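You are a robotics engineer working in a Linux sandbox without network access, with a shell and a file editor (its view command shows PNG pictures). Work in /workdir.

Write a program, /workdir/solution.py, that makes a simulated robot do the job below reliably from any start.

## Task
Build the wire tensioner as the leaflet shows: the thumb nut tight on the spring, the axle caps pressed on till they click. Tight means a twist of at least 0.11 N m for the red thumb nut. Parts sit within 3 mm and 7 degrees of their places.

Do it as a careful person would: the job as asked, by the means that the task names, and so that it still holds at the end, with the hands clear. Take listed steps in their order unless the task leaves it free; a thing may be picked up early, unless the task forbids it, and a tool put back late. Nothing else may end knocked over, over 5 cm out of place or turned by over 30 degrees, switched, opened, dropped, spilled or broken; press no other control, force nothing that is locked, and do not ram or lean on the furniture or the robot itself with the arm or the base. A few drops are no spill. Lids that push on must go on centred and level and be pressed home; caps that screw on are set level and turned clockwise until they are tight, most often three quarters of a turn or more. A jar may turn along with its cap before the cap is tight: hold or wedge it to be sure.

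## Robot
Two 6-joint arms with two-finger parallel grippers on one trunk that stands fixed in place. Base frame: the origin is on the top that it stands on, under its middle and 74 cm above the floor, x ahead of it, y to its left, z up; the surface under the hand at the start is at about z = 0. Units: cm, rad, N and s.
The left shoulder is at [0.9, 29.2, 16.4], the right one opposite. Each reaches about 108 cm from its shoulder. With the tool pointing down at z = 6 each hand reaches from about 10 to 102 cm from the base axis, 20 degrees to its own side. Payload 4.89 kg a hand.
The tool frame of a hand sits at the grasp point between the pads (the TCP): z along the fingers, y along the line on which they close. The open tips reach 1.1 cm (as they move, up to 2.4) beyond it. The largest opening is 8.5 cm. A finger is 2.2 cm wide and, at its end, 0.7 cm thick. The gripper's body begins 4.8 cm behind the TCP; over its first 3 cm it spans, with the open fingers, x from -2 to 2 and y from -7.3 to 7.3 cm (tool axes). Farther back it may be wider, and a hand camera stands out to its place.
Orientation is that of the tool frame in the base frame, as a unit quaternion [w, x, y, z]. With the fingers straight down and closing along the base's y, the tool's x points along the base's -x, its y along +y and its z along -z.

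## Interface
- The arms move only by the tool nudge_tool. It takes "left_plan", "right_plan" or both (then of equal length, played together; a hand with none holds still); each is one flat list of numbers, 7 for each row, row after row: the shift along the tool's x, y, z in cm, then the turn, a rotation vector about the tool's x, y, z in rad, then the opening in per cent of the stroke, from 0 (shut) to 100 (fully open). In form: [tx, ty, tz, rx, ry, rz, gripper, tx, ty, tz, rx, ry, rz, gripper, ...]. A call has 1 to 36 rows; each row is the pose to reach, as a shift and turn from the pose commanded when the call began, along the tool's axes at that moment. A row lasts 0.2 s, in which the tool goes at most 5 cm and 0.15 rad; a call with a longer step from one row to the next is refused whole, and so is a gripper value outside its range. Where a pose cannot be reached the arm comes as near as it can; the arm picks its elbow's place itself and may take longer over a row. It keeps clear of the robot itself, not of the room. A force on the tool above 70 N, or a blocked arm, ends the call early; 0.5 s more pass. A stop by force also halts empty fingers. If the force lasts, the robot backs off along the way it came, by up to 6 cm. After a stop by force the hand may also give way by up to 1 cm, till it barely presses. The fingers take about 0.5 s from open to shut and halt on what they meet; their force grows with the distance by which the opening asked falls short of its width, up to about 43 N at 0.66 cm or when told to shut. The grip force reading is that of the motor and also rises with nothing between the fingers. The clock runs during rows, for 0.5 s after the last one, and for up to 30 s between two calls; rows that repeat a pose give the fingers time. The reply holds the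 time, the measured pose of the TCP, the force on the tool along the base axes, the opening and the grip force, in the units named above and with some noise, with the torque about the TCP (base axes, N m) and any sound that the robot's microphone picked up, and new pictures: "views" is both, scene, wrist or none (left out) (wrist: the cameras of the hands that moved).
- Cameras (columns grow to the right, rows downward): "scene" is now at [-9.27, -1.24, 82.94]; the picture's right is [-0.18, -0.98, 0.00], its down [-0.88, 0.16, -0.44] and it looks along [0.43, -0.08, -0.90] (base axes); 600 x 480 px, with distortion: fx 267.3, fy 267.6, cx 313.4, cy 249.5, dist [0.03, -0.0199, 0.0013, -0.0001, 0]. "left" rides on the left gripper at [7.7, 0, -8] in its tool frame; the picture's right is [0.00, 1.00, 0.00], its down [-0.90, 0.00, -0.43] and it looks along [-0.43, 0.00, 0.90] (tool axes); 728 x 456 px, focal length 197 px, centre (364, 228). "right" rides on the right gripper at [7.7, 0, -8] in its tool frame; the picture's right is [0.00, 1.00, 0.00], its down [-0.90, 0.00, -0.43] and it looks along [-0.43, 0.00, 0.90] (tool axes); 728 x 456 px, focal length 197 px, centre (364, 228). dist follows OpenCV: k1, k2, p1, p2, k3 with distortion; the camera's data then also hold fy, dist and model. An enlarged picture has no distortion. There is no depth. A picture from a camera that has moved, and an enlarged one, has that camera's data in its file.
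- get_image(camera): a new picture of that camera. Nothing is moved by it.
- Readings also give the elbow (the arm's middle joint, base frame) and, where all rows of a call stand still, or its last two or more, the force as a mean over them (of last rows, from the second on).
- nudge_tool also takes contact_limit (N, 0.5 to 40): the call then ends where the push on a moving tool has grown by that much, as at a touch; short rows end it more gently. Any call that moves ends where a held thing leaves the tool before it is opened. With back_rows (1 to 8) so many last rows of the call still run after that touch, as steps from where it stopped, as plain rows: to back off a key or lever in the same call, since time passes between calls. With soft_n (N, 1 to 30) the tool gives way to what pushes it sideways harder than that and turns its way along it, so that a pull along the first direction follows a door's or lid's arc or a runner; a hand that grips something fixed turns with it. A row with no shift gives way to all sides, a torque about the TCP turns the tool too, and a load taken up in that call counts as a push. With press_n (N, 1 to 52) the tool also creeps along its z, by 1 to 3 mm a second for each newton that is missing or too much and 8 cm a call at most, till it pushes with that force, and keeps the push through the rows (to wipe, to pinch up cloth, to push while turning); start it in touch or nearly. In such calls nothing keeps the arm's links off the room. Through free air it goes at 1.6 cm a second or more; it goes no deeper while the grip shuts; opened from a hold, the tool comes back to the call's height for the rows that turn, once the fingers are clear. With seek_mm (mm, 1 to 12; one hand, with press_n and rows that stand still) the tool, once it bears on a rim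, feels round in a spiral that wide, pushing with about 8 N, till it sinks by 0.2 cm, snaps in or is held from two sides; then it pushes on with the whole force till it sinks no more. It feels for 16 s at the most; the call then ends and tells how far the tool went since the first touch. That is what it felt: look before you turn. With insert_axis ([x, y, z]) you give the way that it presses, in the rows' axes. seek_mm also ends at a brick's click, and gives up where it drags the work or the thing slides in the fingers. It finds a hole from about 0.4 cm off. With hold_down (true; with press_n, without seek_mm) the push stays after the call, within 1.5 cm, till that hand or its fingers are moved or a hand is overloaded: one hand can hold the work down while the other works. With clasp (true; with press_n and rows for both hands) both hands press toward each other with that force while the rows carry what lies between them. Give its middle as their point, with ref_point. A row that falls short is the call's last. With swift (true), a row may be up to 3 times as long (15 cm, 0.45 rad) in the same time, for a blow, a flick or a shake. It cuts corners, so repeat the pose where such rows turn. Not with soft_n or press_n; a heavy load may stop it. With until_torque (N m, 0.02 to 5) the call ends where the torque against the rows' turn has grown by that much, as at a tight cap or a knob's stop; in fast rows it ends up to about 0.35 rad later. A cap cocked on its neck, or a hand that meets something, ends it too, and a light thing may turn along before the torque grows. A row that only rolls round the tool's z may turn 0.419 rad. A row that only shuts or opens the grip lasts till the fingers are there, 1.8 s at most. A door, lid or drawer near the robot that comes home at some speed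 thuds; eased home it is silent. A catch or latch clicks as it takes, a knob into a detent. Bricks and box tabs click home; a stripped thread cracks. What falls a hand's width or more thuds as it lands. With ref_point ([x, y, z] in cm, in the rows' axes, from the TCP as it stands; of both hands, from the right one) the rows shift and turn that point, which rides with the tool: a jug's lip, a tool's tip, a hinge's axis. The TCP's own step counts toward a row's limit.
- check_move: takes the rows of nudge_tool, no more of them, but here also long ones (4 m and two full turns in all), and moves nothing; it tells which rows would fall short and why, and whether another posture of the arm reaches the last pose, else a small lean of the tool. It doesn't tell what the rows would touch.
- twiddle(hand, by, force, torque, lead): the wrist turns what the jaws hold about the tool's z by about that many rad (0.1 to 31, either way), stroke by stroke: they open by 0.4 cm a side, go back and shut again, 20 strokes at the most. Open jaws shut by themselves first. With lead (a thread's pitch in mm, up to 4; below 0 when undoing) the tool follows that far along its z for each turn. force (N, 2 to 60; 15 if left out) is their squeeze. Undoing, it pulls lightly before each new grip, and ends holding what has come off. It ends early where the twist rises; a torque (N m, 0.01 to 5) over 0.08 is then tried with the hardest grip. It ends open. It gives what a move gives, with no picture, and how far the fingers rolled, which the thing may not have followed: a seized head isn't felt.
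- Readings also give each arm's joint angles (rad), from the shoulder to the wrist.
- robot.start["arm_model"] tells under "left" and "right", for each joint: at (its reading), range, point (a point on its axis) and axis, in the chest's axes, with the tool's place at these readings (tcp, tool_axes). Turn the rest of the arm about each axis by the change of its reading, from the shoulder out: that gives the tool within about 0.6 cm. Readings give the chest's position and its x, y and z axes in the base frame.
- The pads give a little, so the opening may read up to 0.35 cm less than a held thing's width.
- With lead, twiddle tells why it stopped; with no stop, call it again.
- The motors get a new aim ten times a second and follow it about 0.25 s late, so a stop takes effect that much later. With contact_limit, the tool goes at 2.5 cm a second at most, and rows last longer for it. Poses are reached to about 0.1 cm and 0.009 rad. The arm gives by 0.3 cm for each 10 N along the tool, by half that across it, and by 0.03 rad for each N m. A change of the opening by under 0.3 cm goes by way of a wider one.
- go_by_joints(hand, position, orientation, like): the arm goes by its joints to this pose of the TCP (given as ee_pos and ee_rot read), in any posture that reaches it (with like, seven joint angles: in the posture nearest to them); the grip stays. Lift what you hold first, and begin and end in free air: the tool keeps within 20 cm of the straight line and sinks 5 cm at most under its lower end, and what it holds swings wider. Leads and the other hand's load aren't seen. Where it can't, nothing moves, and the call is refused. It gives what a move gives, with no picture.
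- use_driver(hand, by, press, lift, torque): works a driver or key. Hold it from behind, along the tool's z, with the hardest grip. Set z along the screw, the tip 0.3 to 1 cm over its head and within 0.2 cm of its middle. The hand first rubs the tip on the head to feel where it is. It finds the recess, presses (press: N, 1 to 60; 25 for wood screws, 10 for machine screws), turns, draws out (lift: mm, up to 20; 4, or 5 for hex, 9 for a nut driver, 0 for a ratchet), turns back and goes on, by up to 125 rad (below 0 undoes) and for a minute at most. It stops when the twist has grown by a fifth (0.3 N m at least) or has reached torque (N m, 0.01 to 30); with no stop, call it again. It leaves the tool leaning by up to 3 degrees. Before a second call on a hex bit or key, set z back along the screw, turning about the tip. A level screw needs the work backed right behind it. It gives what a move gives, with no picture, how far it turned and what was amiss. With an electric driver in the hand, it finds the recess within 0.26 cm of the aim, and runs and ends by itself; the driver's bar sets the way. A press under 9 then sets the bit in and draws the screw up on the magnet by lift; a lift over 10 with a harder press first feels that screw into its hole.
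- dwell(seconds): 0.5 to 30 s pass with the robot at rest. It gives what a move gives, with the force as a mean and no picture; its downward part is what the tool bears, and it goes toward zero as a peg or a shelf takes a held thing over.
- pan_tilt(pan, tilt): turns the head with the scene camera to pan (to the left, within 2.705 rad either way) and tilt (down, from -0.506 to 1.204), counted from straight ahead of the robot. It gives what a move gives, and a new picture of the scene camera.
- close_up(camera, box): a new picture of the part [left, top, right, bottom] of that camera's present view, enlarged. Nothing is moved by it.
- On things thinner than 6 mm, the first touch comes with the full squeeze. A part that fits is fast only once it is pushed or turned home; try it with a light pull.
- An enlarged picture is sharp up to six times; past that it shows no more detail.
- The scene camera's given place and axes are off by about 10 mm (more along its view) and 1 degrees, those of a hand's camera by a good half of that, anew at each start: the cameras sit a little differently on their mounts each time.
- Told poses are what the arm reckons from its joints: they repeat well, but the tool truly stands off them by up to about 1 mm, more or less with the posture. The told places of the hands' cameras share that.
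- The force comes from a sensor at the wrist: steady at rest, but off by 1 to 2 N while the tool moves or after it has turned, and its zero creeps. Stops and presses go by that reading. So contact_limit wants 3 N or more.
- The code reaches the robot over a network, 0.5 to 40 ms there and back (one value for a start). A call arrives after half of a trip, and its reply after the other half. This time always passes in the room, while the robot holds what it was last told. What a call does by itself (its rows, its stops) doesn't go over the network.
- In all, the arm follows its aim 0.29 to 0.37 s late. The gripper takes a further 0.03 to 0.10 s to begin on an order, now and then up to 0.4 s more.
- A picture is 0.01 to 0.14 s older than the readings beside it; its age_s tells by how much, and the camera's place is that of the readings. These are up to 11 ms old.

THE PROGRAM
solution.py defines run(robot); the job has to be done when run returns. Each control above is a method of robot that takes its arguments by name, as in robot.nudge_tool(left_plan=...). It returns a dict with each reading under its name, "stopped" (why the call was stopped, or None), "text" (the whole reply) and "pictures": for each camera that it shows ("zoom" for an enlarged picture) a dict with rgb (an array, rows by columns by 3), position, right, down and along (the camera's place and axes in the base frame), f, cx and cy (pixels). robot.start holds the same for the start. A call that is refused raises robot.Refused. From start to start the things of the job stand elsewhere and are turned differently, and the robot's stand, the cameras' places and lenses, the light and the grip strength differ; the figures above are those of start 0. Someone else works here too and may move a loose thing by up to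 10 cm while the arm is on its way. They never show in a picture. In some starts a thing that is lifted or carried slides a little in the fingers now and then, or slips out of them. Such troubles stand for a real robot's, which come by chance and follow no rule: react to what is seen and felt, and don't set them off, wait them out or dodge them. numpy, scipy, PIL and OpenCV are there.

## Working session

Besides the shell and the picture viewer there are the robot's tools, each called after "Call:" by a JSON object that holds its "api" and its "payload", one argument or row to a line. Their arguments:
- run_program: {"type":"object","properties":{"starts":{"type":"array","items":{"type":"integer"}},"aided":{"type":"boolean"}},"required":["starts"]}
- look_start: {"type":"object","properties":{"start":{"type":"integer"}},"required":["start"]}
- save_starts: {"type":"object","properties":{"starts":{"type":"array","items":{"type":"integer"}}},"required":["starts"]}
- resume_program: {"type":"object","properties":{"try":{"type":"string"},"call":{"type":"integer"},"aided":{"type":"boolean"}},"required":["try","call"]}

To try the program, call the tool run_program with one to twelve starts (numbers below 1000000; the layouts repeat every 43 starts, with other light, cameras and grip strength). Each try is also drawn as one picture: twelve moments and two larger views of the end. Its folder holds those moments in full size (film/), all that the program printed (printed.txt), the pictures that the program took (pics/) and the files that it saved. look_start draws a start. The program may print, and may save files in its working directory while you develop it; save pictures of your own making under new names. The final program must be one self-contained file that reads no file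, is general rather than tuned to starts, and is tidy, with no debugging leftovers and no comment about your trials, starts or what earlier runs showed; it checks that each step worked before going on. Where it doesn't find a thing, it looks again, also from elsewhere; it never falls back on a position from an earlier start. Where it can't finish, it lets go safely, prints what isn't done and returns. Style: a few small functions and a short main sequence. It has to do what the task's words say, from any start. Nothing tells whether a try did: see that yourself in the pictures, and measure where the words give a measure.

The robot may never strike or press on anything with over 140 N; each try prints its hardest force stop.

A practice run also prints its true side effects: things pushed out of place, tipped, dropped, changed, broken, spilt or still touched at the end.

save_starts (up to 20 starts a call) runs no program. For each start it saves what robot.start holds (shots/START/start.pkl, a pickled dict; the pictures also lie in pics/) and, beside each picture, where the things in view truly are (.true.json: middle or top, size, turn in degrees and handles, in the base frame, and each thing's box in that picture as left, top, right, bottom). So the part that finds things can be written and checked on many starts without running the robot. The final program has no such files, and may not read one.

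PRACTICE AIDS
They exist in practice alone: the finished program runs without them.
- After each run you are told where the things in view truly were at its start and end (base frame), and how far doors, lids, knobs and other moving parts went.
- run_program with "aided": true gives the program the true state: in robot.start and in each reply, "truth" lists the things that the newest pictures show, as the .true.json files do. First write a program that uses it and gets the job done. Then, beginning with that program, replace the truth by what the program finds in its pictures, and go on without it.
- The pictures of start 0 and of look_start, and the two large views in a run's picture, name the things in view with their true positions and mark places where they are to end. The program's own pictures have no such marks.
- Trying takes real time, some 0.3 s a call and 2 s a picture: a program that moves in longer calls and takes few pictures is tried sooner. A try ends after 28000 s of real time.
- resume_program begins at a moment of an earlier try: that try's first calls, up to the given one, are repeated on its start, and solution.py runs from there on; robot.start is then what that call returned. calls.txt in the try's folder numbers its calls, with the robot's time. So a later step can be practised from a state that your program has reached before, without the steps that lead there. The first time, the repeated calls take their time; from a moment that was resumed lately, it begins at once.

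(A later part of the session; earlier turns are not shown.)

Call:
{"api": "run_program", "payload": {
  "starts": [3,5],
  "aided": true
}}

```text
start 3: the program ran to its end; ended at 634 s after 328 calls; force stops 0; side effects: none; picture: runs/009_start3/film.png
truly, at the start (base frame, cm): felt pad middle [12.8, 30.7, 0.5], turned -158.0 degrees; felt pad middle [24.0, 12.2, 1.3], turned -123.0 degrees; pressure disc middle [18.1, -5.5, 0.6], turned 4.0 degrees; brake spring middle [31.7, 35.3, 0.9], turned -99.0 degrees; large wire pulley middle [16.3, 1.9, 0.6], turned 156.0 degrees; small wire pulley middle [35.4, -15.1, 1.4], turned -98.0 degrees; wire guide middle [40.2, -31.6, 1.8], turned 29.0 degrees; red thumb nut middle [36.2, 18.7, 1.2], turned 106.0 degrees; axle cap middle [36.0, -19.0, 1.6], turned -169.0 degrees; axle cap middle [37.3, -5.3, 0.8], turned 168.0 degrees; grease tin middle [66.0, -51.0, 3.0], turned -78.0 degrees; tensioner leaflet middle [53.0, 0.4, 13.3], turned -95.0 degrees; flux tin middle [59.0, -59.0, 1.8], turned -78.0 degrees; brake board middle [27.0, 20.5, 0.8], turned -90.0 degrees
truly, at the end (base frame, cm): felt pad middle [28.5, 2.0, 2.6], turned -156.0 degrees; felt pad middle [28.5, 2.0, 3.5], turned -132.0 degrees; pressure disc middle [28.5, 2.0, 4.6], turned 4.0 degrees; brake spring middle [28.5, 2.1, 6.1], turned -111.0 degrees; large wire pulley middle [25.2, -3.2, 3.0], turned 93.0 degrees; small wire pulley middle [29.2, -6.6, 3.0], turned -75.0 degrees; wire guide middle [24.7, 5.6, 3.4], turned 89.0 degrees; red thumb nut middle [28.4, 2.0, 7.6], turned 81.0 degrees; axle cap middle [29.2, -6.6, 4.5], turned -142.0 degrees; axle cap middle [25.2, -3.2, 4.5], turned 175.0 degrees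; tensioner plate middle [27.0, -1.0, 4.1], turned -90.0 degrees; pulley board middle [27.5, -24.0, 1.1], turned -91.0 degrees; tensioner leaflet middle [53.0, 0.4, 13.3], turned -95.0 degrees; brake board middle [27.0, 20.5, 0.8], turned -90.0 degrees

start 5: the program ran to its end; ended at 676 s after 381 calls; force stops 0; side effects: none; picture: runs/009_start5/film.png
truly, at the start (base frame, cm): felt pad middle [41.0, 27.1, 0.5], turned -117.0 degrees; felt pad middle [12.1, 2.0, 0.5], turned -73.0 degrees; pressure disc middle [34.3, 11.0, 1.4], turned 50.0 degrees; large wire pulley middle [21.3, -18.7, 1.4], turned 106.0 degrees; small wire pulley middle [10.3, -23.0, 0.6], turned -85.0 degrees; wire guide middle [29.3, -32.4, 2.6], turned 49.0 degrees; red thumb nut middle [40.4, 37.3, 0.7], turned 113.0 degrees; axle cap middle [32.6, -30.6, 1.6], turned 168.0 degrees; axle cap middle [34.9, -5.9, 0.8], turned 134.0 degrees; tensioner leaflet middle [50.7, 0.1, 13.3], turned -88.0 degrees; grease tin middle [66.0, -51.0, 3.0], turned -78.0 degrees; flux tin middle [59.0, -59.0, 1.8], turned -78.0 degrees; pulley board middle [27.4, -23.3, 1.1], turned -88.0 degrees; tensioner plate middle [27.0, -1.0, 4.1], turned -90.0 degrees; brake board middle [27.0, 20.5, 0.8], turned -90.0 degrees
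truly, at the end (base frame, cm): felt pad middle [28.4, 1.9, 2.6], turned -120.0 degrees; felt pad middle [28.3, 1.9, 3.5], turned -93.0 degrees; pressure disc middle [28.4, 1.9, 4.6], turned 7.0 degrees; brake spring middle [28.4, 1.8, 6.1], turned -28.0 degrees; large wire pulley middle [25.2, -3.3, 3.0], turned 59.0 degrees; small wire pulley middle [29.1, -6.6, 3.0], turned 18.0 degrees; wire guide middle [24.6, 5.5, 3.4], turned 89.0 degrees; red thumb nut middle [28.4, 1.9, 7.6], turned 79.0 degrees; axle cap middle [29.1, -6.7, 4.5], turned 174.0 degrees; axle cap middle [25.2, -3.3, 4.5], turned 134.0 degrees; pulley board middle [27.4, -23.3, 1.1], turned -88.0 degrees; tensioner plate middle [27.0, -1.1, 4.1], turned -90.0 degrees
the right arm finds no way
the axle cap does not sit in its place
the left arm finds no way
the left arm finds no way
the left arm finds no way
not done: axle cap
```

```bash
cd /workdir && ls && wc -l src/*.py dev/*.py && cat mk.sh
```

```text
dev
mk.sh
pics
runs
shots
solution.py
src
start0
   129 src/a_geometry.py
   176 src/b_fitting.py
    60 src/c_parts.py
   207 src/d_robot.py
   168 src/e_finding.py
   165 src/f_planning.py
   341 src/g_job.py
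    49 dev/c1.py
    42 dev/c2.py
    10 dev/cam.py
    50 dev/dims.py
    26 dev/k1.py
    20 dev/k2.py
    13 dev/k3.py
    49 dev/lib0.py
    11 dev/lst.py
    13 dev/m1.py
    33 dev/m2.py
    19 dev/m3.py
    23 dev/m4.py
    34 dev/m5.py
    19 dev/m6.py
    22 dev/m7.py
    22 dev/m8.py
    13 dev/m9.py
    12 dev/mont.py
    40 dev/off.py
    80 dev/p1.py
    72 dev/spy.py
    23 dev/t1.py
    22 dev/t2.py
    19 dev/t3.py
     6 dev/t4.py
     5 dev/t5.py
  1993 total
#!/bin/bash
# ./mk.sh        -> solution.py with dev logging;  ./mk.sh final -> clean
if [ "$1" = final ]; then cat src/*.py > solution.py; else cat src/*.py $1 dev/spy.py > solution.py; fi
python3 -m py_compile solution.py && rm -rf __pycache__
```

```bash
cd /workdir && cat src/a_geometry.py src/b_fitting.py src/c_parts.py
```

```text
"""Builds the wire tensioner: guide, felt pads, disc, spring, thumb nut, pulleys, axle caps.

The hand cameras find everything: colour gives candidates, and shape models fitted to the edges in
several views give poses. One arm works while the other stands parked. Units are cm, rad and N;
a pose is a 4 x 4 matrix, and most functions also take a stack of them.
"""
import itertools
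import re
from collections import namedtuple

import cv2
import numpy as np
from numpy.linalg import inv, norm
from scipy.spatial.transform import Rotation

X, Y, Z = np.eye(3)


class Trouble(Exception):
    """A step did not work."""


# ---------------------------------------------------------------- geometry

def pose(place=(0, 0, 0), turn=(0, 0, 0)):
    place, turn = np.broadcast_arrays(np.asarray(place, float), np.asarray(turn, float))
    T = np.tile(np.eye(4), place.shape[:-1] + (1, 1))
    T[..., :3, :3] = Rotation.from_rotvec(turn.reshape(-1, 3).copy()).as_matrix().reshape(T[..., :3, :3].shape)
    T[..., :3, 3] = place
    return T


def about(axis, angles):
    return pose(turn=np.multiply.outer(angles, axis))


def place_of(T):
    return T[..., :3, 3]


def turn_of(T):
    return Rotation.from_matrix(T[..., :3, :3]).as_rotvec()


def yaw_of(T):
    return np.arctan2(T[..., 1, 0], T[..., 0, 0])


def tilt_of(T):
    return np.arccos(np.clip(T[..., 2, 2], -1, 1))


def apply(T, points):
    return np.asarray(points, float) @ np.swapaxes(T[..., :3, :3], -1, -2) + (
        place_of(T)[..., None, :] if T.ndim > 2 else place_of(T))


def products(*stacks):
    """Every product of one pose from each stack, the first stack varying slowest."""
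    result = np.eye(4)[None]
    for stack in stacks:
        result = (result[:, None] @ np.reshape(stack, (1, -1, 4, 4))).reshape(-1, 4, 4)
    return result


def unit(v):
    return v / (norm(v, axis=-1, keepdims=True) + 1e-12)


def wrap(angle):
    return (angle + np.pi) % (2 * np.pi) - np.pi


def circle(count):
    return np.arange(count) * 2 * np.pi / count


def grid(*axes):
    return np.array(list(itertools.product(*axes)), float)


class Solid:
    """A box, or a cylinder along its z."""

    def __init__(self, T, half, is_round=False):
        self.T, self.half, self.is_round = T, np.asarray(half, float), is_round

    def moved(self, T):
        return Solid(T @ self.T, self.half, self.is_round)

    def distance(self, points):
        p = (points - place_of(self.T)) @ self.T[:3, :3]
        if self.is_round:
            q = np.stack([np.hypot(p[..., 0], p[..., 1]), np.abs(p[..., 2])], -1) - self.half[1:]
        else:
            q = np.abs(p) - self.half
        return norm(np.maximum(q, 0), axis=-1) + np.minimum(q.max(-1), 0)


def box(length, width, low, high, at=(0, 0)):
    return Solid(pose([*at, (low + high) / 2]), [length / 2, width / 2, (high - low) / 2])


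def cylinder(diameter, low, high, at=(0, 0)):
    return Solid(pose([*at, (low + high) / 2]), [diameter / 2, diameter / 2, (high - low) / 2], True)


def corners(solid, levels=2):
    """Points along the upright edges of a box or round a cylinder, at so many levels."""
    plan = [(np.cos(a), np.sin(a)) for a in circle(24)] if solid.is_round else grid([-1, 1], [-1, 1])
    return apply(solid.T, [(x, y, z) for z in np.linspace(-1, 1, levels) for x, y in plan] * solid.half)


def distance(solids, points):
    return np.min([solid.distance(points) for solid in solids] + [np.full(points.shape[:-1], 99.0)], 0)


def hidden(points, eye, solids):
    """Which points have a solid between them and the eye."""
    if not solids:
        return np.zeros(len(points), bool)
    frames, half = np.array([s.T for s in solids]), np.array([s.half for s in solids])[..., None] - 0.01
    turned = np.swapaxes(frames[:, :3, :3], 1, 2)
    start, way = turned @ (points.T - frames[:, :3, 3:]), turned @ (eye - points).T + 1e-9
    middle, spread = -start / way, np.abs(half / way)
    enter, leave = np.maximum((middle - spread).max(1), 0), np.minimum((middle + spread).min(1), 1)
    nearest = np.clip(-(start * way)[:, :2].sum(1) / (way[:, :2] ** 2).sum(1), enter, leave)
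    aside = np.hypot(start[:, 0] + nearest * way[:, 0], start[:, 1] + nearest * way[:, 1])
    return ((enter < leave) & ((aside < half[:, 0]) | [[not s.is_round] for s in solids])).any(0)

# ---------------------------------------------------------------- fitting shapes to pictures

class View:
    """A picture of a hand camera, with the camera's pose."""

    def __init__(self, picture, arm):
        self.arm = arm
        self.rgb = picture["rgb"].astype(np.float32)
        self.f, self.centre = picture["f"], np.array([picture["cx"], picture["cy"]]) - 0.5
        self.told = pose(picture["position"])
        self.told[:3, :3] = Rotation.from_matrix(np.array([picture[k] for k in ("right", "down", "along")]).T).as_matrix()
        self.tool = self.told @ inv(CAMERA)
        self.gripper = [solid.moved(self.tool) for solid in gripper_solids(arm.read("finger_gap"))]
        self.slopes = {}

    @property
    def camera(self):
        return self.told @ self.arm.mount

    def project(self, points, camera=None):
        camera = self.camera if camera is None else camera
        local = (points - place_of(camera)) @ camera[:3, :3]
        return self.centre + self.f * local[..., :2] / np.maximum(local[..., 2:], 0.1)

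    def scale(self, point):
        """Pixels for each cm at a point."""
        return self.f / max((point - place_of(self.camera)) @ self.camera[:3, 2], 1.0)

    def frames(self, points):
        pixels = self.project(points)
        return ((pixels > 2) & (pixels < np.array(self.rgb.shape[1::-1]) - 3)).all(-1)

    def shows(self, points, solids=()):
        """Which points are in the picture, and hidden neither by the gripper nor by the solids."""
        return self.frames(points) & ~hidden(points, place_of(self.camera), [*self.gripper, *solids])

    def slope(self, pixels, normals, blur):
        """How strong an edge runs across the normals at the pixels, from 0 to 1."""
        blur = max(0.8, 2 ** (round(2 * np.log2(blur)) / 2))
        if blur not in self.slopes:
            light = np.sqrt(cv2.GaussianBlur(self.rgb, (0, 0), blur) + 4)
            grey = light.mean(2, keepdims=True)
            light = (grey + 2 * (light - grey)) * blur
            self.slopes[blur] = [cv2.Sobel(light, -1, *order, ksize=1) for order in ((1, 0), (0, 1))]
        dx, dy = (sample(image, pixels) for image in self.slopes[blur])
        across = norm(dx * normals[..., :1] + dy * normals[..., 1:], axis=-1)
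        along = norm(dx * normals[..., 1:] - dy * normals[..., :1], axis=-1)
        strength = np.maximum(across - along, 0)
        return strength / (strength + 1.0)


def sample(image, pixels):
    flat = pixels.reshape(-1, pixels.shape[-2], 2).astype(np.float32)
    return cv2.remap(image, flat, None, cv2.INTER_LINEAR).reshape(pixels.shape[:-1] + (-1,))


class Shape:
    """Solids, and circles drawn on them, whose edges a picture shows; the bulk is what to keep clear of."""

    def __init__(self, solids, rings=(), spacing=0.12, bulk=None):
        self.solids, self.spacing, self.bulk = solids, spacing, bulk or solids
        pieces = [self.ring(pose(z * Z), diameter / 2) for diameter, z in rings]
        for solid in solids:
            for end in (-1, 1):
                pieces += [self.ring(solid.T @ pose(end * solid.half * Z), solid.half[0])] if solid.is_round else [
                    self.edge(solid.T, solid.half * np.roll([-1, end, other], k), solid.half * np.roll([1, end, other], k))
                    for other in (-1, 1) for k in range(3)]
        self.fixed = np.concatenate(pieces)

    def ring(self, T, radius):
        angles = circle(max(12, int(2 * np.pi * radius / self.spacing)))
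        outward = np.stack([np.cos(angles), np.sin(angles), 0 * angles], 1)
        return np.stack([apply(T, radius * outward), np.cross(Z, outward) @ T[:3, :3].T], 1)

    def edge(self, T, start, end):
        count = max(1, int(norm(end - start) / self.spacing))
        points = apply(T, start + np.outer((np.arange(count) + 0.5) / count, end - start))
        return np.stack([points, np.tile(T[:3, :3] @ unit(end - start), (count, 1))], 1)

    def outline(self, T, view, others=()):
        """The edge points that the view shows of the shape at T, and their directions, in its own frame."""
        eye, pieces = apply(inv(T), place_of(view.camera)), [self.fixed]
        for solid in self.solids:
            x, y, _ = apply(inv(solid.T), eye)
            if solid.is_round and np.hypot(x, y) > 1.5 * solid.half[0]:
                for angle in np.arctan2(y, x) + np.array([-1, 1]) * np.arccos(solid.half[0] / np.hypot(x, y)):
                    flank = solid.half * [np.cos(angle), np.sin(angle), 1]
                    pieces.append(self.edge(solid.T, flank * [1, 1, -1], flank))
        edges = np.concatenate(pieces)
        edges = edges[~hidden(edges[:, 0], eye, self.solids)]
        edges = edges[view.shows(apply(T, edges[:, 0]), others)]
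        return edges[:, 0], edges[:, 1]


def drawn(shape, T, view, others):
    """The shape's edge points in its own frame, their pixels and their normals in the picture."""
    points, directions = shape.outline(T, view, others)
    pixels = view.project(apply(T, points))
    ahead = unit(view.project(apply(T, points + 0.01 * directions)) - pixels)
    return points, pixels, ahead[:, ::-1] * [1, -1]


def match(shape, T, views, blur, shifts=np.zeros((1, 3)), others=()):
    """How well the shape's edges lie on the views' edges, for each shift of the pose."""
    total, count = np.zeros(len(shifts)), 10
    for view in views:
        points, _, normals = drawn(shape, T, view, others)
        every = max(1, int(blur / shape.spacing))
        if len(points):
            pixels = view.project(apply(T, points[::every]) + shifts[:, None])
            total += every * view.slope(pixels, normals[::every], blur * view.scale(place_of(T))).sum(1)
            count += every * len(points[::every])
    return total / count


def nearest_edges(shape, T, view, reach, others):
    """Edge points of the shape, each with the picture's edge nearest to it and a weight."""
    points, pixels, normals = drawn(shape, T, view, others)
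    if not len(points):
        return points, pixels, normals, np.zeros(0)
    reach = max(reach * view.scale(place_of(T)), 2.5)
    steps = np.linspace(-reach, reach, 17)
    strength = view.slope(pixels[:, None] + steps[:, None] * normals[:, None], normals[:, None], reach / 5)
    before, at, after = strength[:, :-2], strength[:, 1:-1], strength[:, 2:]
    peaks = at * (at >= before) * (at > after) * (1 - 0.6 * (steps[1:-1] / reach) ** 2)
    best = np.arange(len(points)), peaks.argmax(1)
    between = 0.5 * (after[best] - before[best]) / np.maximum(2 * at[best] - before[best] - after[best], 1e-6)
    offsets = steps[1:-1][best[1]] + np.clip(between, -0.5, 0.5) * (steps[1] - steps[0])
    return points, pixels + offsets[:, None] * normals, normals / reach, peaks[best]


def refine(shape, views, model, spread, reaches, others=()):
    """Fits model(numbers) -> (pose, camera mount or None) to the edges; spread is each number's prior."""
    spread = np.asarray(spread, float)
    numbers = np.zeros(len(spread))
    for reach in reaches:
        T, mount = model(numbers)
        if mount is not None:
            views[0].arm.mount = mount
        found = [nearest_edges(shape, T, view, reach, others) for view in views]
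        weights = np.concatenate([edges[3] for edges in found])

        def misses(numbers):
            T, mount = model(numbers)
            return np.concatenate([
                ((view.project(apply(T, points), None if mount is None else view.told @ mount) - pixels) * normals).sum(1)
                for view, (points, pixels, normals, _) in zip(views, found)])

        miss = misses(numbers)
        slopes = np.stack([(misses(numbers + step) - miss) / 1e-4 for step in 1e-4 * np.eye(len(numbers))], 1)
        change = np.zeros(len(numbers))
        for width in (1.0, 0.5, 0.3, 0.3):
            weighted = slopes.T * weights / (1 + ((miss + slopes @ change) / width) ** 2) ** 2
            change = -np.linalg.solve(weighted @ slopes + np.diag(spread ** -2), weighted @ miss + numbers / spread ** 2)
        numbers += change
    return model(numbers)


def narrowing(reach):
    return np.geomspace(reach, 0.05, 7)


def fit(shape, T, views, reach, spread=(1, 1, 1, 0.5, 0.5, 0.5), frame=np.eye(4), others=()):
    """Refines a pose; spread tells how freely it may shift along and turn about the frame's axes."""
    pivot = frame.copy()
    pivot[:3, 3] = place_of(T)
    free = np.flatnonzero(spread)

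    def model(numbers):
        move = np.zeros(6)
        move[free] = numbers
        return pivot @ pose(move[:3], move[3:]) @ inv(pivot) @ T, None

    return refine(shape, views, model, np.asarray(spread)[free], narrowing(reach), others)[0]


# ---------------------------------------------------------------- the things of the job

PLATE_TOP, SEAT_TOP, STUD_TOP, COLLAR_TOP, AXLE_TOP, SOCKET_TOP = 1.6, 2.2, 8.2, 2.4, 4.8, 3.0
STUD, MIDDLE_AXLE, CORNER_AXLE, SOCKET = (-3.0, 1.4), (2.2, -1.8), (5.6, 2.2), (-6.6, -2.4)
AXLES = (MIDDLE_AXLE, CORNER_AXLE)
PLATE = Shape([box(15.95, 9.95, 0.16, 1.54), box(1.44, 1.84, 1.54, SOCKET_TOP, SOCKET),
               cylinder(3.6, 1.54, 2.12, STUD), cylinder(0.55, 2.12, 6.25, STUD), cylinder(0.6, 6.25, 8.1, STUD),
               *[cylinder(1.17, 1.54, 2.3, axle) for axle in AXLES],
               *[cylinder(0.58, 2.3, 4.75, axle) for axle in AXLES]], spacing=0.2)
BRAKE_BOARD = Shape([box(20, 17, 0, 0.8), cylinder(0.6, 0.8, 1.6, (-6.3, -4.7))], spacing=0.3)
PULLEY_BOARD = Shape([box(20, 17, 0, 0.8), box(1.6, 2.05, 0.8, 2.1, (6.7, 0))], spacing=0.3)
LEAFLET_FOOT = pose([0, -9.4, 0], -0.46 * X)
LEAFLET = Shape([box(42, 0.1, 0, 29.6).moved(LEAFLET_FOOT)], spacing=0.5,
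                bulk=[box(42, 12, 0, 29.6, (0, 5.9)).moved(LEAFLET_FOOT)])
UPRIGHT, LYING, INVERTED = about(Y, np.array([0, np.pi / 2, np.pi]))


class Kind(Shape):
    """A kind of part. Its frame is at its middle, with z upward as it is to sit."""

    def __init__(self, name, colour, solids, rings=(), band=None, reversible=False):
        super().__init__(solids, rings)
        self.name, self.colour, self.reversible, self.is_round = name, colour, reversible, solids[0].is_round
        self.corners = np.concatenate([corners(solid) for solid in solids])
        self.radius, self.height = self.corners[:, 1].max(), np.ptp(self.corners[:, 2])
        self.band = band or (2 * self.radius, -self.height / 2, self.height / 2)
        spins = about(Z, circle(24 if self.is_round else 2))
        self.symmetries = products([UPRIGHT, INVERTED] if reversible else UPRIGHT, spins)


def ring_kind(name, colour, width, height, diameters):
    rings = [(diameter, side * height / 2) for diameter in diameters for side in (-1, 1)]
    return Kind(name, colour, [cylinder(width, -height / 2, height / 2)], rings, reversible=True)


FELT = ring_kind("felt pad", "beige", 3.4, 0.88, [0.7])
SPRING = ring_kind("spring", "dark", 1.35, 1.75, [1.05])
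NUT = ring_kind("thumb nut", "red", 2.35, 1.25, [0.76])
LARGE_PULLEY = ring_kind("large pulley", "dark", 4.4, 1.2, [1.41, 0.79])
SMALL_PULLEY = ring_kind("small pulley", "dark", 3.0, 1.2, [1.41, 0.79])
DISC = Kind("pressure disc", "steel", [cylinder(3.58, -0.6, -0.42), cylinder(2.0, -0.42, 0.58)],
            [(0.8, 0.58), (0.8, -0.6)], band=(2.0, -0.3, 0.6))
CAP = Kind("axle cap", "yellow", [cylinder(1.4, -0.8, 0.56), cylinder(1.0, 0.56, 0.78)], [(0.7, -0.8)],
           band=(1.4, -0.8, 0.6))
GUIDE = Kind("wire guide", "steel", [box(0.96, 1.95, -0.4, 1.8), box(0.6, 1.0, -1.8, -0.4),
                                     cylinder(1.15, -0.55, 0.55).moved(pose(0.72 * Z) @ LYING)], band=(2.0, -0.3, 1.7))
KINDS = (NUT, CAP, LARGE_PULLEY, SMALL_PULLEY, SPRING, FELT, DISC, GUIDE)


class Thing:
    """A shape at a pose."""

    def __init__(self, shape, T, score=1.0):
        self.shape, self.T, self.score, self.place = shape, T, score, place_of(T)
        self.solids = [solid.moved(T) for solid in shape.bulk]


def solids_of(things):
    return [solid for thing in things for solid in thing.solids]
```

```bash
cd /workdir && cat src/d_robot.py src/e_finding.py
```

```text
# ---------------------------------------------------------------- the robot's body

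SIDES = {"left": 1, "right": -1}
BASE_X, BASE_Y, SHOULDER_Z = 6.0, 42.0, 16.4
UPPER_ARM, FOREARM, SIDE_STEP, WRIST_STEP, HAND_LENGTH = 42.5, 39.2, 13.4, 10.0, 24.2
FULL_GAP, FINGER_HALF_WIDTH = 8.5, 1.1
ROLL_LIMIT, ELBOW_LIMIT = 2.95, 47.5
PARKED, READY = (-1.8, 22.0, 71.0), (-0.7, 40.0, 38.0)
DOWN = about(Y, np.pi)
CAMERA = pose([7.68, 0, -7.97]) @ about(Y, -0.4445) @ about(Z, np.pi / 2)
MAST = [cylinder(11, 0, 5.5), cylinder(8, 0, 10), box(16, 5.6, 9.3, 12), box(22, 22, 70, 95, (-10, 0)),
        cylinder(4.6, 0, 66).moved(pose([-1, 0, 10], -0.15 * Y))]
BASES = [cylinder(diameter, 0, high, (BASE_X, side * BASE_Y))
         for side in SIDES.values() for diameter, high in ((15.4, 4), (13, 24))]


def tip_reach(gap):
    """How far the finger tips stand out beyond the TCP."""
    return np.interp(gap, [2.1, 3.4, 4.7, 6.4, 8.5], [2.41, 2.33, 2.14, 1.77, 1.1])


def finger_balls(gap):
    """Balls (x, y, z, radius) in the tool frame that cover the pads."""
    y, tip = gap / 2, tip_reach(gap)
    balls = [(x, y + dy, tip, 0) for x in np.linspace(-1, 1, 5) * FINGER_HALF_WIDTH for dy in (0, 0.7)]
    balls += [(x, y + 0.55, tip - back, 0.65) for x in (-0.55, 0.55) for back in (0.9, 1.9, 2.9)]
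    return np.concatenate([balls, np.array(balls) * [1, -1, 1, 1]])


def hand_balls(gap):
    """Balls in the tool frame that cover the links, the gripper's body, the camera and the wrist."""
    knuckle = np.array([0, gap / 2 + 1.4, tip_reach(gap) - 4.9, 1.9])
    side = np.concatenate([np.linspace(knuckle, [0, 5.6, -7.8, 1.9], 4), [(0, 1.5, -7.8, 3)]])
    middle = [(0, 0, z, 4.3) for z in (-10.5, -14, -17.5, -21)] + [(7.9, 0, -9.5, 2.8), (5, 0, -12, 2.2)]
    return np.concatenate([side, side * [1, -1, 1, 1], middle])


def gripper_solids(gap):
    """What of the gripper hides things from its camera, in the tool frame."""
    y, tip = gap / 2, tip_reach(gap)
    return [box(4.4, 8, -14, -4.6)] + [solid for side in (-1, 1) for solid in (
        box(2.4, 1.3, tip - 4, tip + 0.1, (0, side * (y + 0.65))), box(4.0, 4.5, -9, tip - 3.7, (0, side * (y + 1.75))))]


def in_base(T, balls):
    points = apply(T, balls[:, :3])
    return np.concatenate([points, np.broadcast_to(balls[:, 3:], points.shape[:-1] + (1,))], -1)


class Posture:
    """Where the links of an arm are for a stack of tool poses."""

    def __init__(self, side, T):
        self.shoulder = np.array([BASE_X, side * BASE_Y, SHOULDER_Z])
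        self.wrist = place_of(T) - HAND_LENGTH * T[:, :3, 2]
        dx, dy, _ = (self.wrist - self.shoulder).T
        self.azimuth = np.arctan2(side * dy, dx) + np.arcsin(SIDE_STEP / np.maximum(np.hypot(dx, dy), SIDE_STEP))
        c, s = np.cos(self.azimuth), np.sin(self.azimuth)
        ahead, self.inward = np.stack([c, side * s, 0 * c], 1), np.stack([s, -side * c, 0 * c], 1)
        outward = unit(side * np.cross(self.inward, T[:, :3, 2]))
        self.roll = np.arctan2((outward * T[:, :3, 1]).sum(1), -(outward * T[:, :3, 0]).sum(1))
        self.knob = self.wrist - WRIST_STEP * outward
        self.forearm_end = self.knob - SIDE_STEP * self.inward
        reach, rise = ((self.forearm_end - self.shoulder) * ahead).sum(1), self.knob[:, 2] - SHOULDER_Z
        span = np.hypot(reach, rise)
        lift = np.arctan2(rise, reach) + np.arccos(
            np.clip((UPPER_ARM ** 2 + span ** 2 - FOREARM ** 2) / (2 * UPPER_ARM * span), -1, 1))
        self.elbow = self.shoulder + UPPER_ARM * (np.cos(lift)[:, None] * ahead + np.sin(lift)[:, None] * Z)
        self.possible = ((np.abs(self.roll) < ROLL_LIMIT) & (span > 16) & (span < 80.6) & (reach > 8)
                         & (side * self.elbow[:, 1] < ELBOW_LIMIT))

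    @staticmethod
    def chain(start, end, count, radius):
        points = np.linspace(start, end, count, axis=1)
        return np.concatenate([points, np.full(points.shape[:-1] + (1,), radius)], -1)

    def upper_balls(self):
        joint = self.shoulder + SIDE_STEP * self.inward
        return np.concatenate([self.chain(self.shoulder + 0 * joint, joint, 4, 7.0),
                               self.chain(joint, self.elbow + SIDE_STEP * self.inward, 10, 6.0)], 1)

    def lower_balls(self):
        return np.concatenate([self.chain(self.wrist, self.knob, 3, 5.6),
                               self.chain(self.knob, self.forearm_end, 3, 5.6),
                               self.chain(self.forearm_end, self.elbow, 9, 5.2)], 1)


def polar_pose(side, azimuth, reach, height):
    """The tool pointing down with its camera toward the arm's base; the azimuth counts outward."""
    c, s = np.cos(azimuth), np.sin(azimuth)
    place = [BASE_X + reach * c + SIDE_STEP * s, side * (BASE_Y + reach * s - SIDE_STEP * c), height]
    return pose(place, side * azimuth * Z) @ DOWN


def ball_gaps(these, those):
    between = norm(these[..., :, None, :3] - those[..., None, :, :3], axis=-1)
    return (between - these[..., :, None, 3] - those[..., None, :, 3]).min((-1, -2))


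def line(side, start, end, step=4.0):
    """Poses from start to end, rolling the way that the wrist's range allows."""
    ends = Posture(side, np.array([start, end]))
    natural = side * np.diff(ends.azimuth)[0] - np.diff(ends.roll)[0]
    w, _, _, z = np.roll(Rotation.from_matrix(end[:3, :3] @ start[:3, :3].T).as_quat(), 1)
    swing = natural + wrap(2 * np.arctan2(z, w) - natural)
    lean = turn_of(about(Z, -swing) @ end @ inv(start))
    shift = place_of(end) - place_of(start)
    count = int(max(norm(shift) / step, (abs(swing) + norm(lean)) / 0.13)) + 1
    share = np.arange(1, count + 1) / count
    path = about(Z, share * swing) @ about(lean, share) @ start
    path[:, :3, 3] = place_of(start) + np.outer(share, shift)
    return path


def raised(T, height):
    """The pose lifted straight up to that height, if it is lower."""
    return pose(max(height - T[2, 3], 0) * Z) @ T


class Arm:
    """One arm with its gripper and its camera."""

    def __init__(self, robot, name):
        self.robot, self.name, self.side = robot, name, SIDES[name]
        self.reply, self.opening, self.clicks = robot.start, FULL_GAP, 0
        self.mount = np.eye(4)  # how the camera sits off its told place
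        self.table = self.plate = None  # the table's colour and the plate's pose, as this arm sees them
        self.held = None  # the part between the fingers, in the tool frame

    def read(self, what):
        return self.reply[f"{self.name}_{what}"]

    def call(self, control, **arguments):
        self.reply = getattr(self.robot, control)(**arguments)
        self.clicks += bool(re.search(r"heard:.*(snap|click)", self.reply["text"]))
        return self.reply["stopped"]

    @property
    def tool(self):
        T = pose(self.read("ee_pos"))
        T[:3, :3] = Rotation.from_quat(np.roll(self.read("ee_rot"), -1)).as_matrix()
        return T

    def rows(self, path):
        local = inv(self.tool) @ np.array(path)
        grip = np.full((len(local), 1), np.clip(100 * self.opening / FULL_GAP, 0, 100))
        return {f"{self.name}_plan": np.hstack([place_of(local), turn_of(local), grip]).ravel().tolist()}

    def can_follow(self, path):
        some = path[::-(len(path) // 30 + 1)][::-1]
        return "every row is in reach" in self.robot.check_move(**self.rows(some))["text"]

    def follow(self, path):
        for first in range(0, len(path), 20):
            stretch = list(path[first:first + 20])
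            stopped = self.call("nudge_tool", **self.rows(stretch + stretch[-1:]))
            miss = inv(stretch[-1]) @ self.tool
            if stopped or norm(place_of(miss)) > 0.8 or norm(turn_of(miss)) > 0.06:
                raise Trouble(f"the {self.name} arm did not get there: {stopped or 'it fell short'}")

    def straight(self, goal, step=3.0):
        self.follow(line(self.side, self.tool, goal, step))

    def feel_to(self, goal, force=5):
        """Goes slowly toward the goal until it touches something; returns the distance that is left."""
        path = line(self.side, self.tool, goal, max(0.25, norm(place_of(goal - self.tool)) / 32))
        self.call("nudge_tool", **self.rows([*path, goal]), contact_limit=force)
        return norm(place_of(goal - self.tool))

    def press(self, force, **options):
        """Pushes straight down."""
        down = (-self.tool[2, :3]).tolist()
        return self.call("nudge_tool", **self.rows([self.tool] * 6), press_n=force, insert_axis=down, **options)

    def grip(self, opening):
        self.opening = opening
        self.call("nudge_tool", **self.rows([self.tool] * 3))

    def sweep(self, *stations):
        """Goes round its own base through stations (azimuth, reach, height)."""
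        path = [self.tool]
        for station in stations:
            path += list(line(self.side, path[-1], polar_pose(self.side, *station)))
        self.follow(path[1:])

    def park(self):
        """Folds up over its own base, out of the other arm's way."""
        self.straight(raised(self.tool, 40))
        azimuth = Posture(self.side, self.tool[None]).azimuth[0]
        self.sweep((azimuth, 36, 54), *[(a, *PARKED[1:]) for a in np.linspace(azimuth, PARKED[0], 10)])

    def unpark(self):
        self.sweep(*[(a, *PARKED[1:]) for a in np.linspace(PARKED[0], READY[0], 5)], (READY[0], 34, 56), READY)

    def view(self, target=None, radius=None):
        """A picture of the hand camera: the whole of it, or enlarged round a target."""
        if target is None:
            return View(self.robot.get_image(camera=self.name)["pictures"][self.name], self)
        x, y, z = apply(inv(self.tool @ CAMERA @ self.mount), target)
        whole = self.robot.start["pictures"][self.name]
        size = np.array(whole["rgb"].shape[1::-1])
        half = size * np.clip(whole["f"] * radius * norm([x, y, z]) / z ** 2 / size[1], 1 / 12, 1 / 2)
        middle = np.clip(size / 2 + whole["f"] * np.array([x, y]) / z, half, size - half)
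        frame = [int(round(v)) for v in (*(middle - half), *(middle + half))]
        return View(self.robot.close_up(camera=self.name, box=frame)["pictures"]["zoom"], self)


# ---------------------------------------------------------------- finding things

CELL = 0.1
COLOURS = ("red", "yellow", "dark", "beige", "steel")
LIKELY, SURE = 0.15, 0.42


def table_colour(view):
    pixels = view.rgb.reshape(-1, 3)
    red, green, blue = pixels.T
    return np.median(pixels[(green > 1.12 * red) & (green > 1.03 * blue) & (green > 40)], 0)


def search(shape, T, views, half, yaws, blur, keep=4):
    """The poses near T, standing on the table, at which the shape fits the views best."""
    steps = np.arange(-half, half + 0.01, blur * 1.5)
    shifts, found = grid(steps, steps, [0]), []
    for yaw in yaws:
        scores = match(shape, T @ about(Z, yaw), views, blur, shifts)
        found.append((scores.max(), pose(shifts[scores.argmax()]) @ T @ about(Z, yaw)))
    found.sort(key=lambda entry: -entry[0])
    return [fit(shape, T, views, 3 * blur, (2, 2, 0, 0, 0, 0.2)) for _, T in found[:keep]]


def find_fixture(shape, T, views, half=10.0):
    poses = search(shape, T, views, half, np.linspace(-0.6, 0.6, 17), 0.4)
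    return max((Thing(shape, T, match(shape, T, views, 0.12)[0]) for T in poses), key=lambda thing: thing.score)


def ground(fixtures, points):
    """The height of the surface under the points: the table, a board or the plate."""
    height = np.zeros(len(points))
    for thing in fixtures:
        slab = thing.solids[0]
        if thing.shape is not LEAFLET:
            over = slab.distance(points * [1, 1, 0] + slab.T[2, 3] * Z) <= 0
            height[over] = slab.T[2, 3] + slab.half[2]
    return height


def widened(mask, reach):
    size = 2 * round(reach / CELL) + 1
    return cv2.dilate(mask.astype(np.uint8), cv2.getStructuringElement(cv2.MORPH_ELLIPSE, (size, size))) > 0


def smoothed(image, reach):
    return cv2.GaussianBlur(image.astype(np.float32), (0, 0), reach / CELL)


class Chart:
    """A view laid flat on the table round a place, with masks for the parts' colours."""

    def __init__(self, view, middle, half, fixtures, known):
        xs, ys = (np.arange(middle[k] - half[k], middle[k] + half[k], CELL) for k in (0, 1))
        self.view, self.eye = view, place_of(view.camera)
        self.points = np.stack(np.broadcast_arrays(xs[:, None], ys, 0.0), -1)
        soft = cv2.GaussianBlur(view.rgb, (0, 0), max(0.7, 0.06 * view.scale(middle)))
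        red, green, blue = np.log((sample(soft, view.project(self.points)) + 3) / (view.arm.table + 3)).transpose(2, 0, 1)
        light, warm, cool = (red + green + blue) / 3, red - green, blue - green
        slabs = [thing.solids[0] for thing in fixtures if thing.shape is not LEAFLET]
        uprights = [solid for solid in solids_of([*fixtures, *known]) if solid not in slabs]
        tops = self.shadow([Solid(slab.T @ pose(slab.half * Z), slab.half * [1, 1, 0] + 0.02) for slab in slabs])
        table = ~self.shadow(slabs)
        covered = ~view.frames(self.points) | self.shadow(view.gripper + uprights + MAST + BASES)
        self.plain = ~widened(covered, 0.4) & ~(widened(~table, 0.3) & widened(~tops, 0.3))
        sharp = np.hypot(*np.gradient(smoothed(light, 0.06), CELL)) * ~widened(~self.plain, 0.1)
        self.masks = {"red": warm > 0.8, "yellow": (cool < -0.35) & (warm > 0.15),
                      "dark": (light < -0.35) & (cool > 0.07),
                      "beige": (warm - cool > 0.145) & (warm < 0.45) & (cool > -0.15) & (light > -0.4),
                      "steel": ~widened(~widened(self.plain & ((sharp > 0.55) | (table & (warm > 0.13))), 0.5), 0.5)}

    def shadow(self, solids):
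        """The cells that the solids hide."""
        cells = np.zeros(self.points.shape[:2], np.uint8)
        for solid in solids:
            points = corners(solid, 2 + int(solid.half[2])) - self.eye
            points = points[points[:, 2] < -1]
            flat = (self.eye - points * self.eye[2] / points[:, 2:] - self.points[0, 0])[:, 1::-1]
            if len(flat):
                cv2.fillConvexPoly(cells, cv2.convexHull(np.int32(flat * 16 / CELL)), 1, shift=4)
        return cells > 0

    def near(self, point, reach):
        return norm(self.points - point, axis=-1) < reach

    def lifted(self, point, height):
        """The point at that height on the line of sight to a point of the table."""
        return point + (self.eye - point) * height / self.eye[2]

    def agreement(self, thing, mask):
        """How well the mask fills the thing's outline and ends there, from 0 to 1."""
        inside = self.shadow(thing.solids)
        margin = 0.6 if thing.shape.colour == "steel" else 0.2
        around = widened(inside, margin + 0.4) & ~widened(inside, margin)
        fill, spill = ((mask & cells & self.plain).sum() / ((cells & self.plain).sum() + 10) for cells in (inside, around))
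        return min(fill / 0.8, 1) * (1 - spill / 2)


def attitudes(kind):
    """The ways in which a part may rest: upright, on the edge of something, lying and upside down."""
    if not kind.is_round:
        return np.concatenate([products(about(Z, circle(24)[:12]), [UPRIGHT, INVERTED]),
                               products(about(Z, circle(24)), [LYING, LYING @ about(Z, np.pi / 2)])])
    ends = [UPRIGHT] if kind.reversible else [UPRIGHT, INVERTED]
    return np.concatenate([ends, products(about(Z, circle(8)), about(Y, 0.4), ends),
                           products(about(Z, circle(20)[:10 * len(ends)]), LYING)])


def rest_height(kind, T):
    return -(kind.corners @ T[2, :3]).min()


def settled(kind, T, views, fixtures):
    """The pose put flat on the ground and fitted there, where it nearly is so."""
    if kind.is_round:
        T = pose(place_of(T), np.arctan2(T[1, 2], T[0, 2]) * Z) @ about(Y, tilt_of(T))
    face = np.round(T[2, :3] * 0.51)
    flat = T @ pose(turn=np.cross(face, T[2, :3]))
    flat[2, 3] = rest_height(kind, flat) + ground(fixtures, place_of(T)[None])[0]
    if face @ T[2, :3] < np.cos(0.11) or abs(flat[2, 3] - T[2, 3]) > 0.5:
        return T
    return fit(kind, flat, views, 0.25, (1, 1, 0, 0, 0, 0.2), others=solids_of(fixtures))


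def locate(kind, chart, mask, seed, views, fixtures):
    """The part of that kind which fits best at a seed of the chart's mask."""
    for _ in range(4):
        seed = chart.points[mask & chart.near(seed, kind.height / 4 + kind.radius + 0.5)].mean(0)
    shifts, tried = grid(*[np.linspace(-1, 1, 11)] * 2, [0]), []
    blocks = [solid for solid in solids_of(fixtures) if solid.distance(seed) < 8]
    floor = ground(fixtures, chart.lifted(seed, 1.5)[None])[0]
    for T in attitudes(kind):
        T = pose(chart.lifted(seed, floor + rest_height(kind, T))) @ T
        T = pose(shifts[match(kind, T, [chart.view], 0.14, shifts).argmax()]) @ T
        along = np.outer([0, -0.3, 0.3, -0.6, 0.6, -0.9, 0.9], unit(chart.eye - place_of(T)))
        scores = match(kind, T, views, 0.12, along) - 0.03 * norm(along, axis=1)
        tried.append((scores.max(), pose(along[scores.argmax()]) @ T))
    things = []
    for _, T in sorted(tried, key=lambda entry: -entry[0])[:5]:
        T = settled(kind, fit(kind, T, views, 0.35, (0.5, 0.5, 0.2, 0.2, 0.2, 0.2), others=blocks), views, fixtures)
        lowest = apply(T, kind.corners)
        afloat = (lowest[:, 2] - ground(fixtures, lowest)).min()
        score = match(kind, T, views, 0.04, others=blocks)[0] * (0.7 + 0.3 * np.exp(-(afloat / 0.5) ** 2))
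        things.append(Thing(kind, T, score * chart.agreement(Thing(kind, T), mask)))
    return max(things, key=lambda thing: thing.score)


def find_parts(charts, kinds, fixtures):
    """The parts that the charts show, the surest first."""
    found = []
    for colour, chart in itertools.product(COLOURS, charts):
        choice = [kind for kind in kinds if kind.colour == colour]
        sure = [thing for thing in found if thing.score > SURE or thing.shape.colour == colour]
        mask = chart.masks[colour] & chart.plain & ~widened(chart.shadow(solids_of(sure)), 0.5)
        for _ in range(6 if choice else 0):
            density = smoothed(mask, 0.4)
            if density.max() < 0.55:
                break
            seed = chart.points.reshape(-1, 3)[density.argmax()]
            views = [c.view for c in charts if c is chart or c.view.shows(chart.lifted(seed, 1.2)[None])[0]]
            thing = max((locate(kind, chart, mask, seed, views, fixtures) for kind in choice), key=lambda t: t.score)
            mask = mask & ~chart.near(seed, 1.2)
            if thing.score > LIKELY:
                found.append(thing)
                mask &= ~widened(chart.shadow(thing.solids), 0.5)
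    found.sort(key=lambda thing: -thing.score)
    return [thing for n, thing in enumerate(found) if distance(solids_of(found[:n]), thing.place) > 0.3]
```

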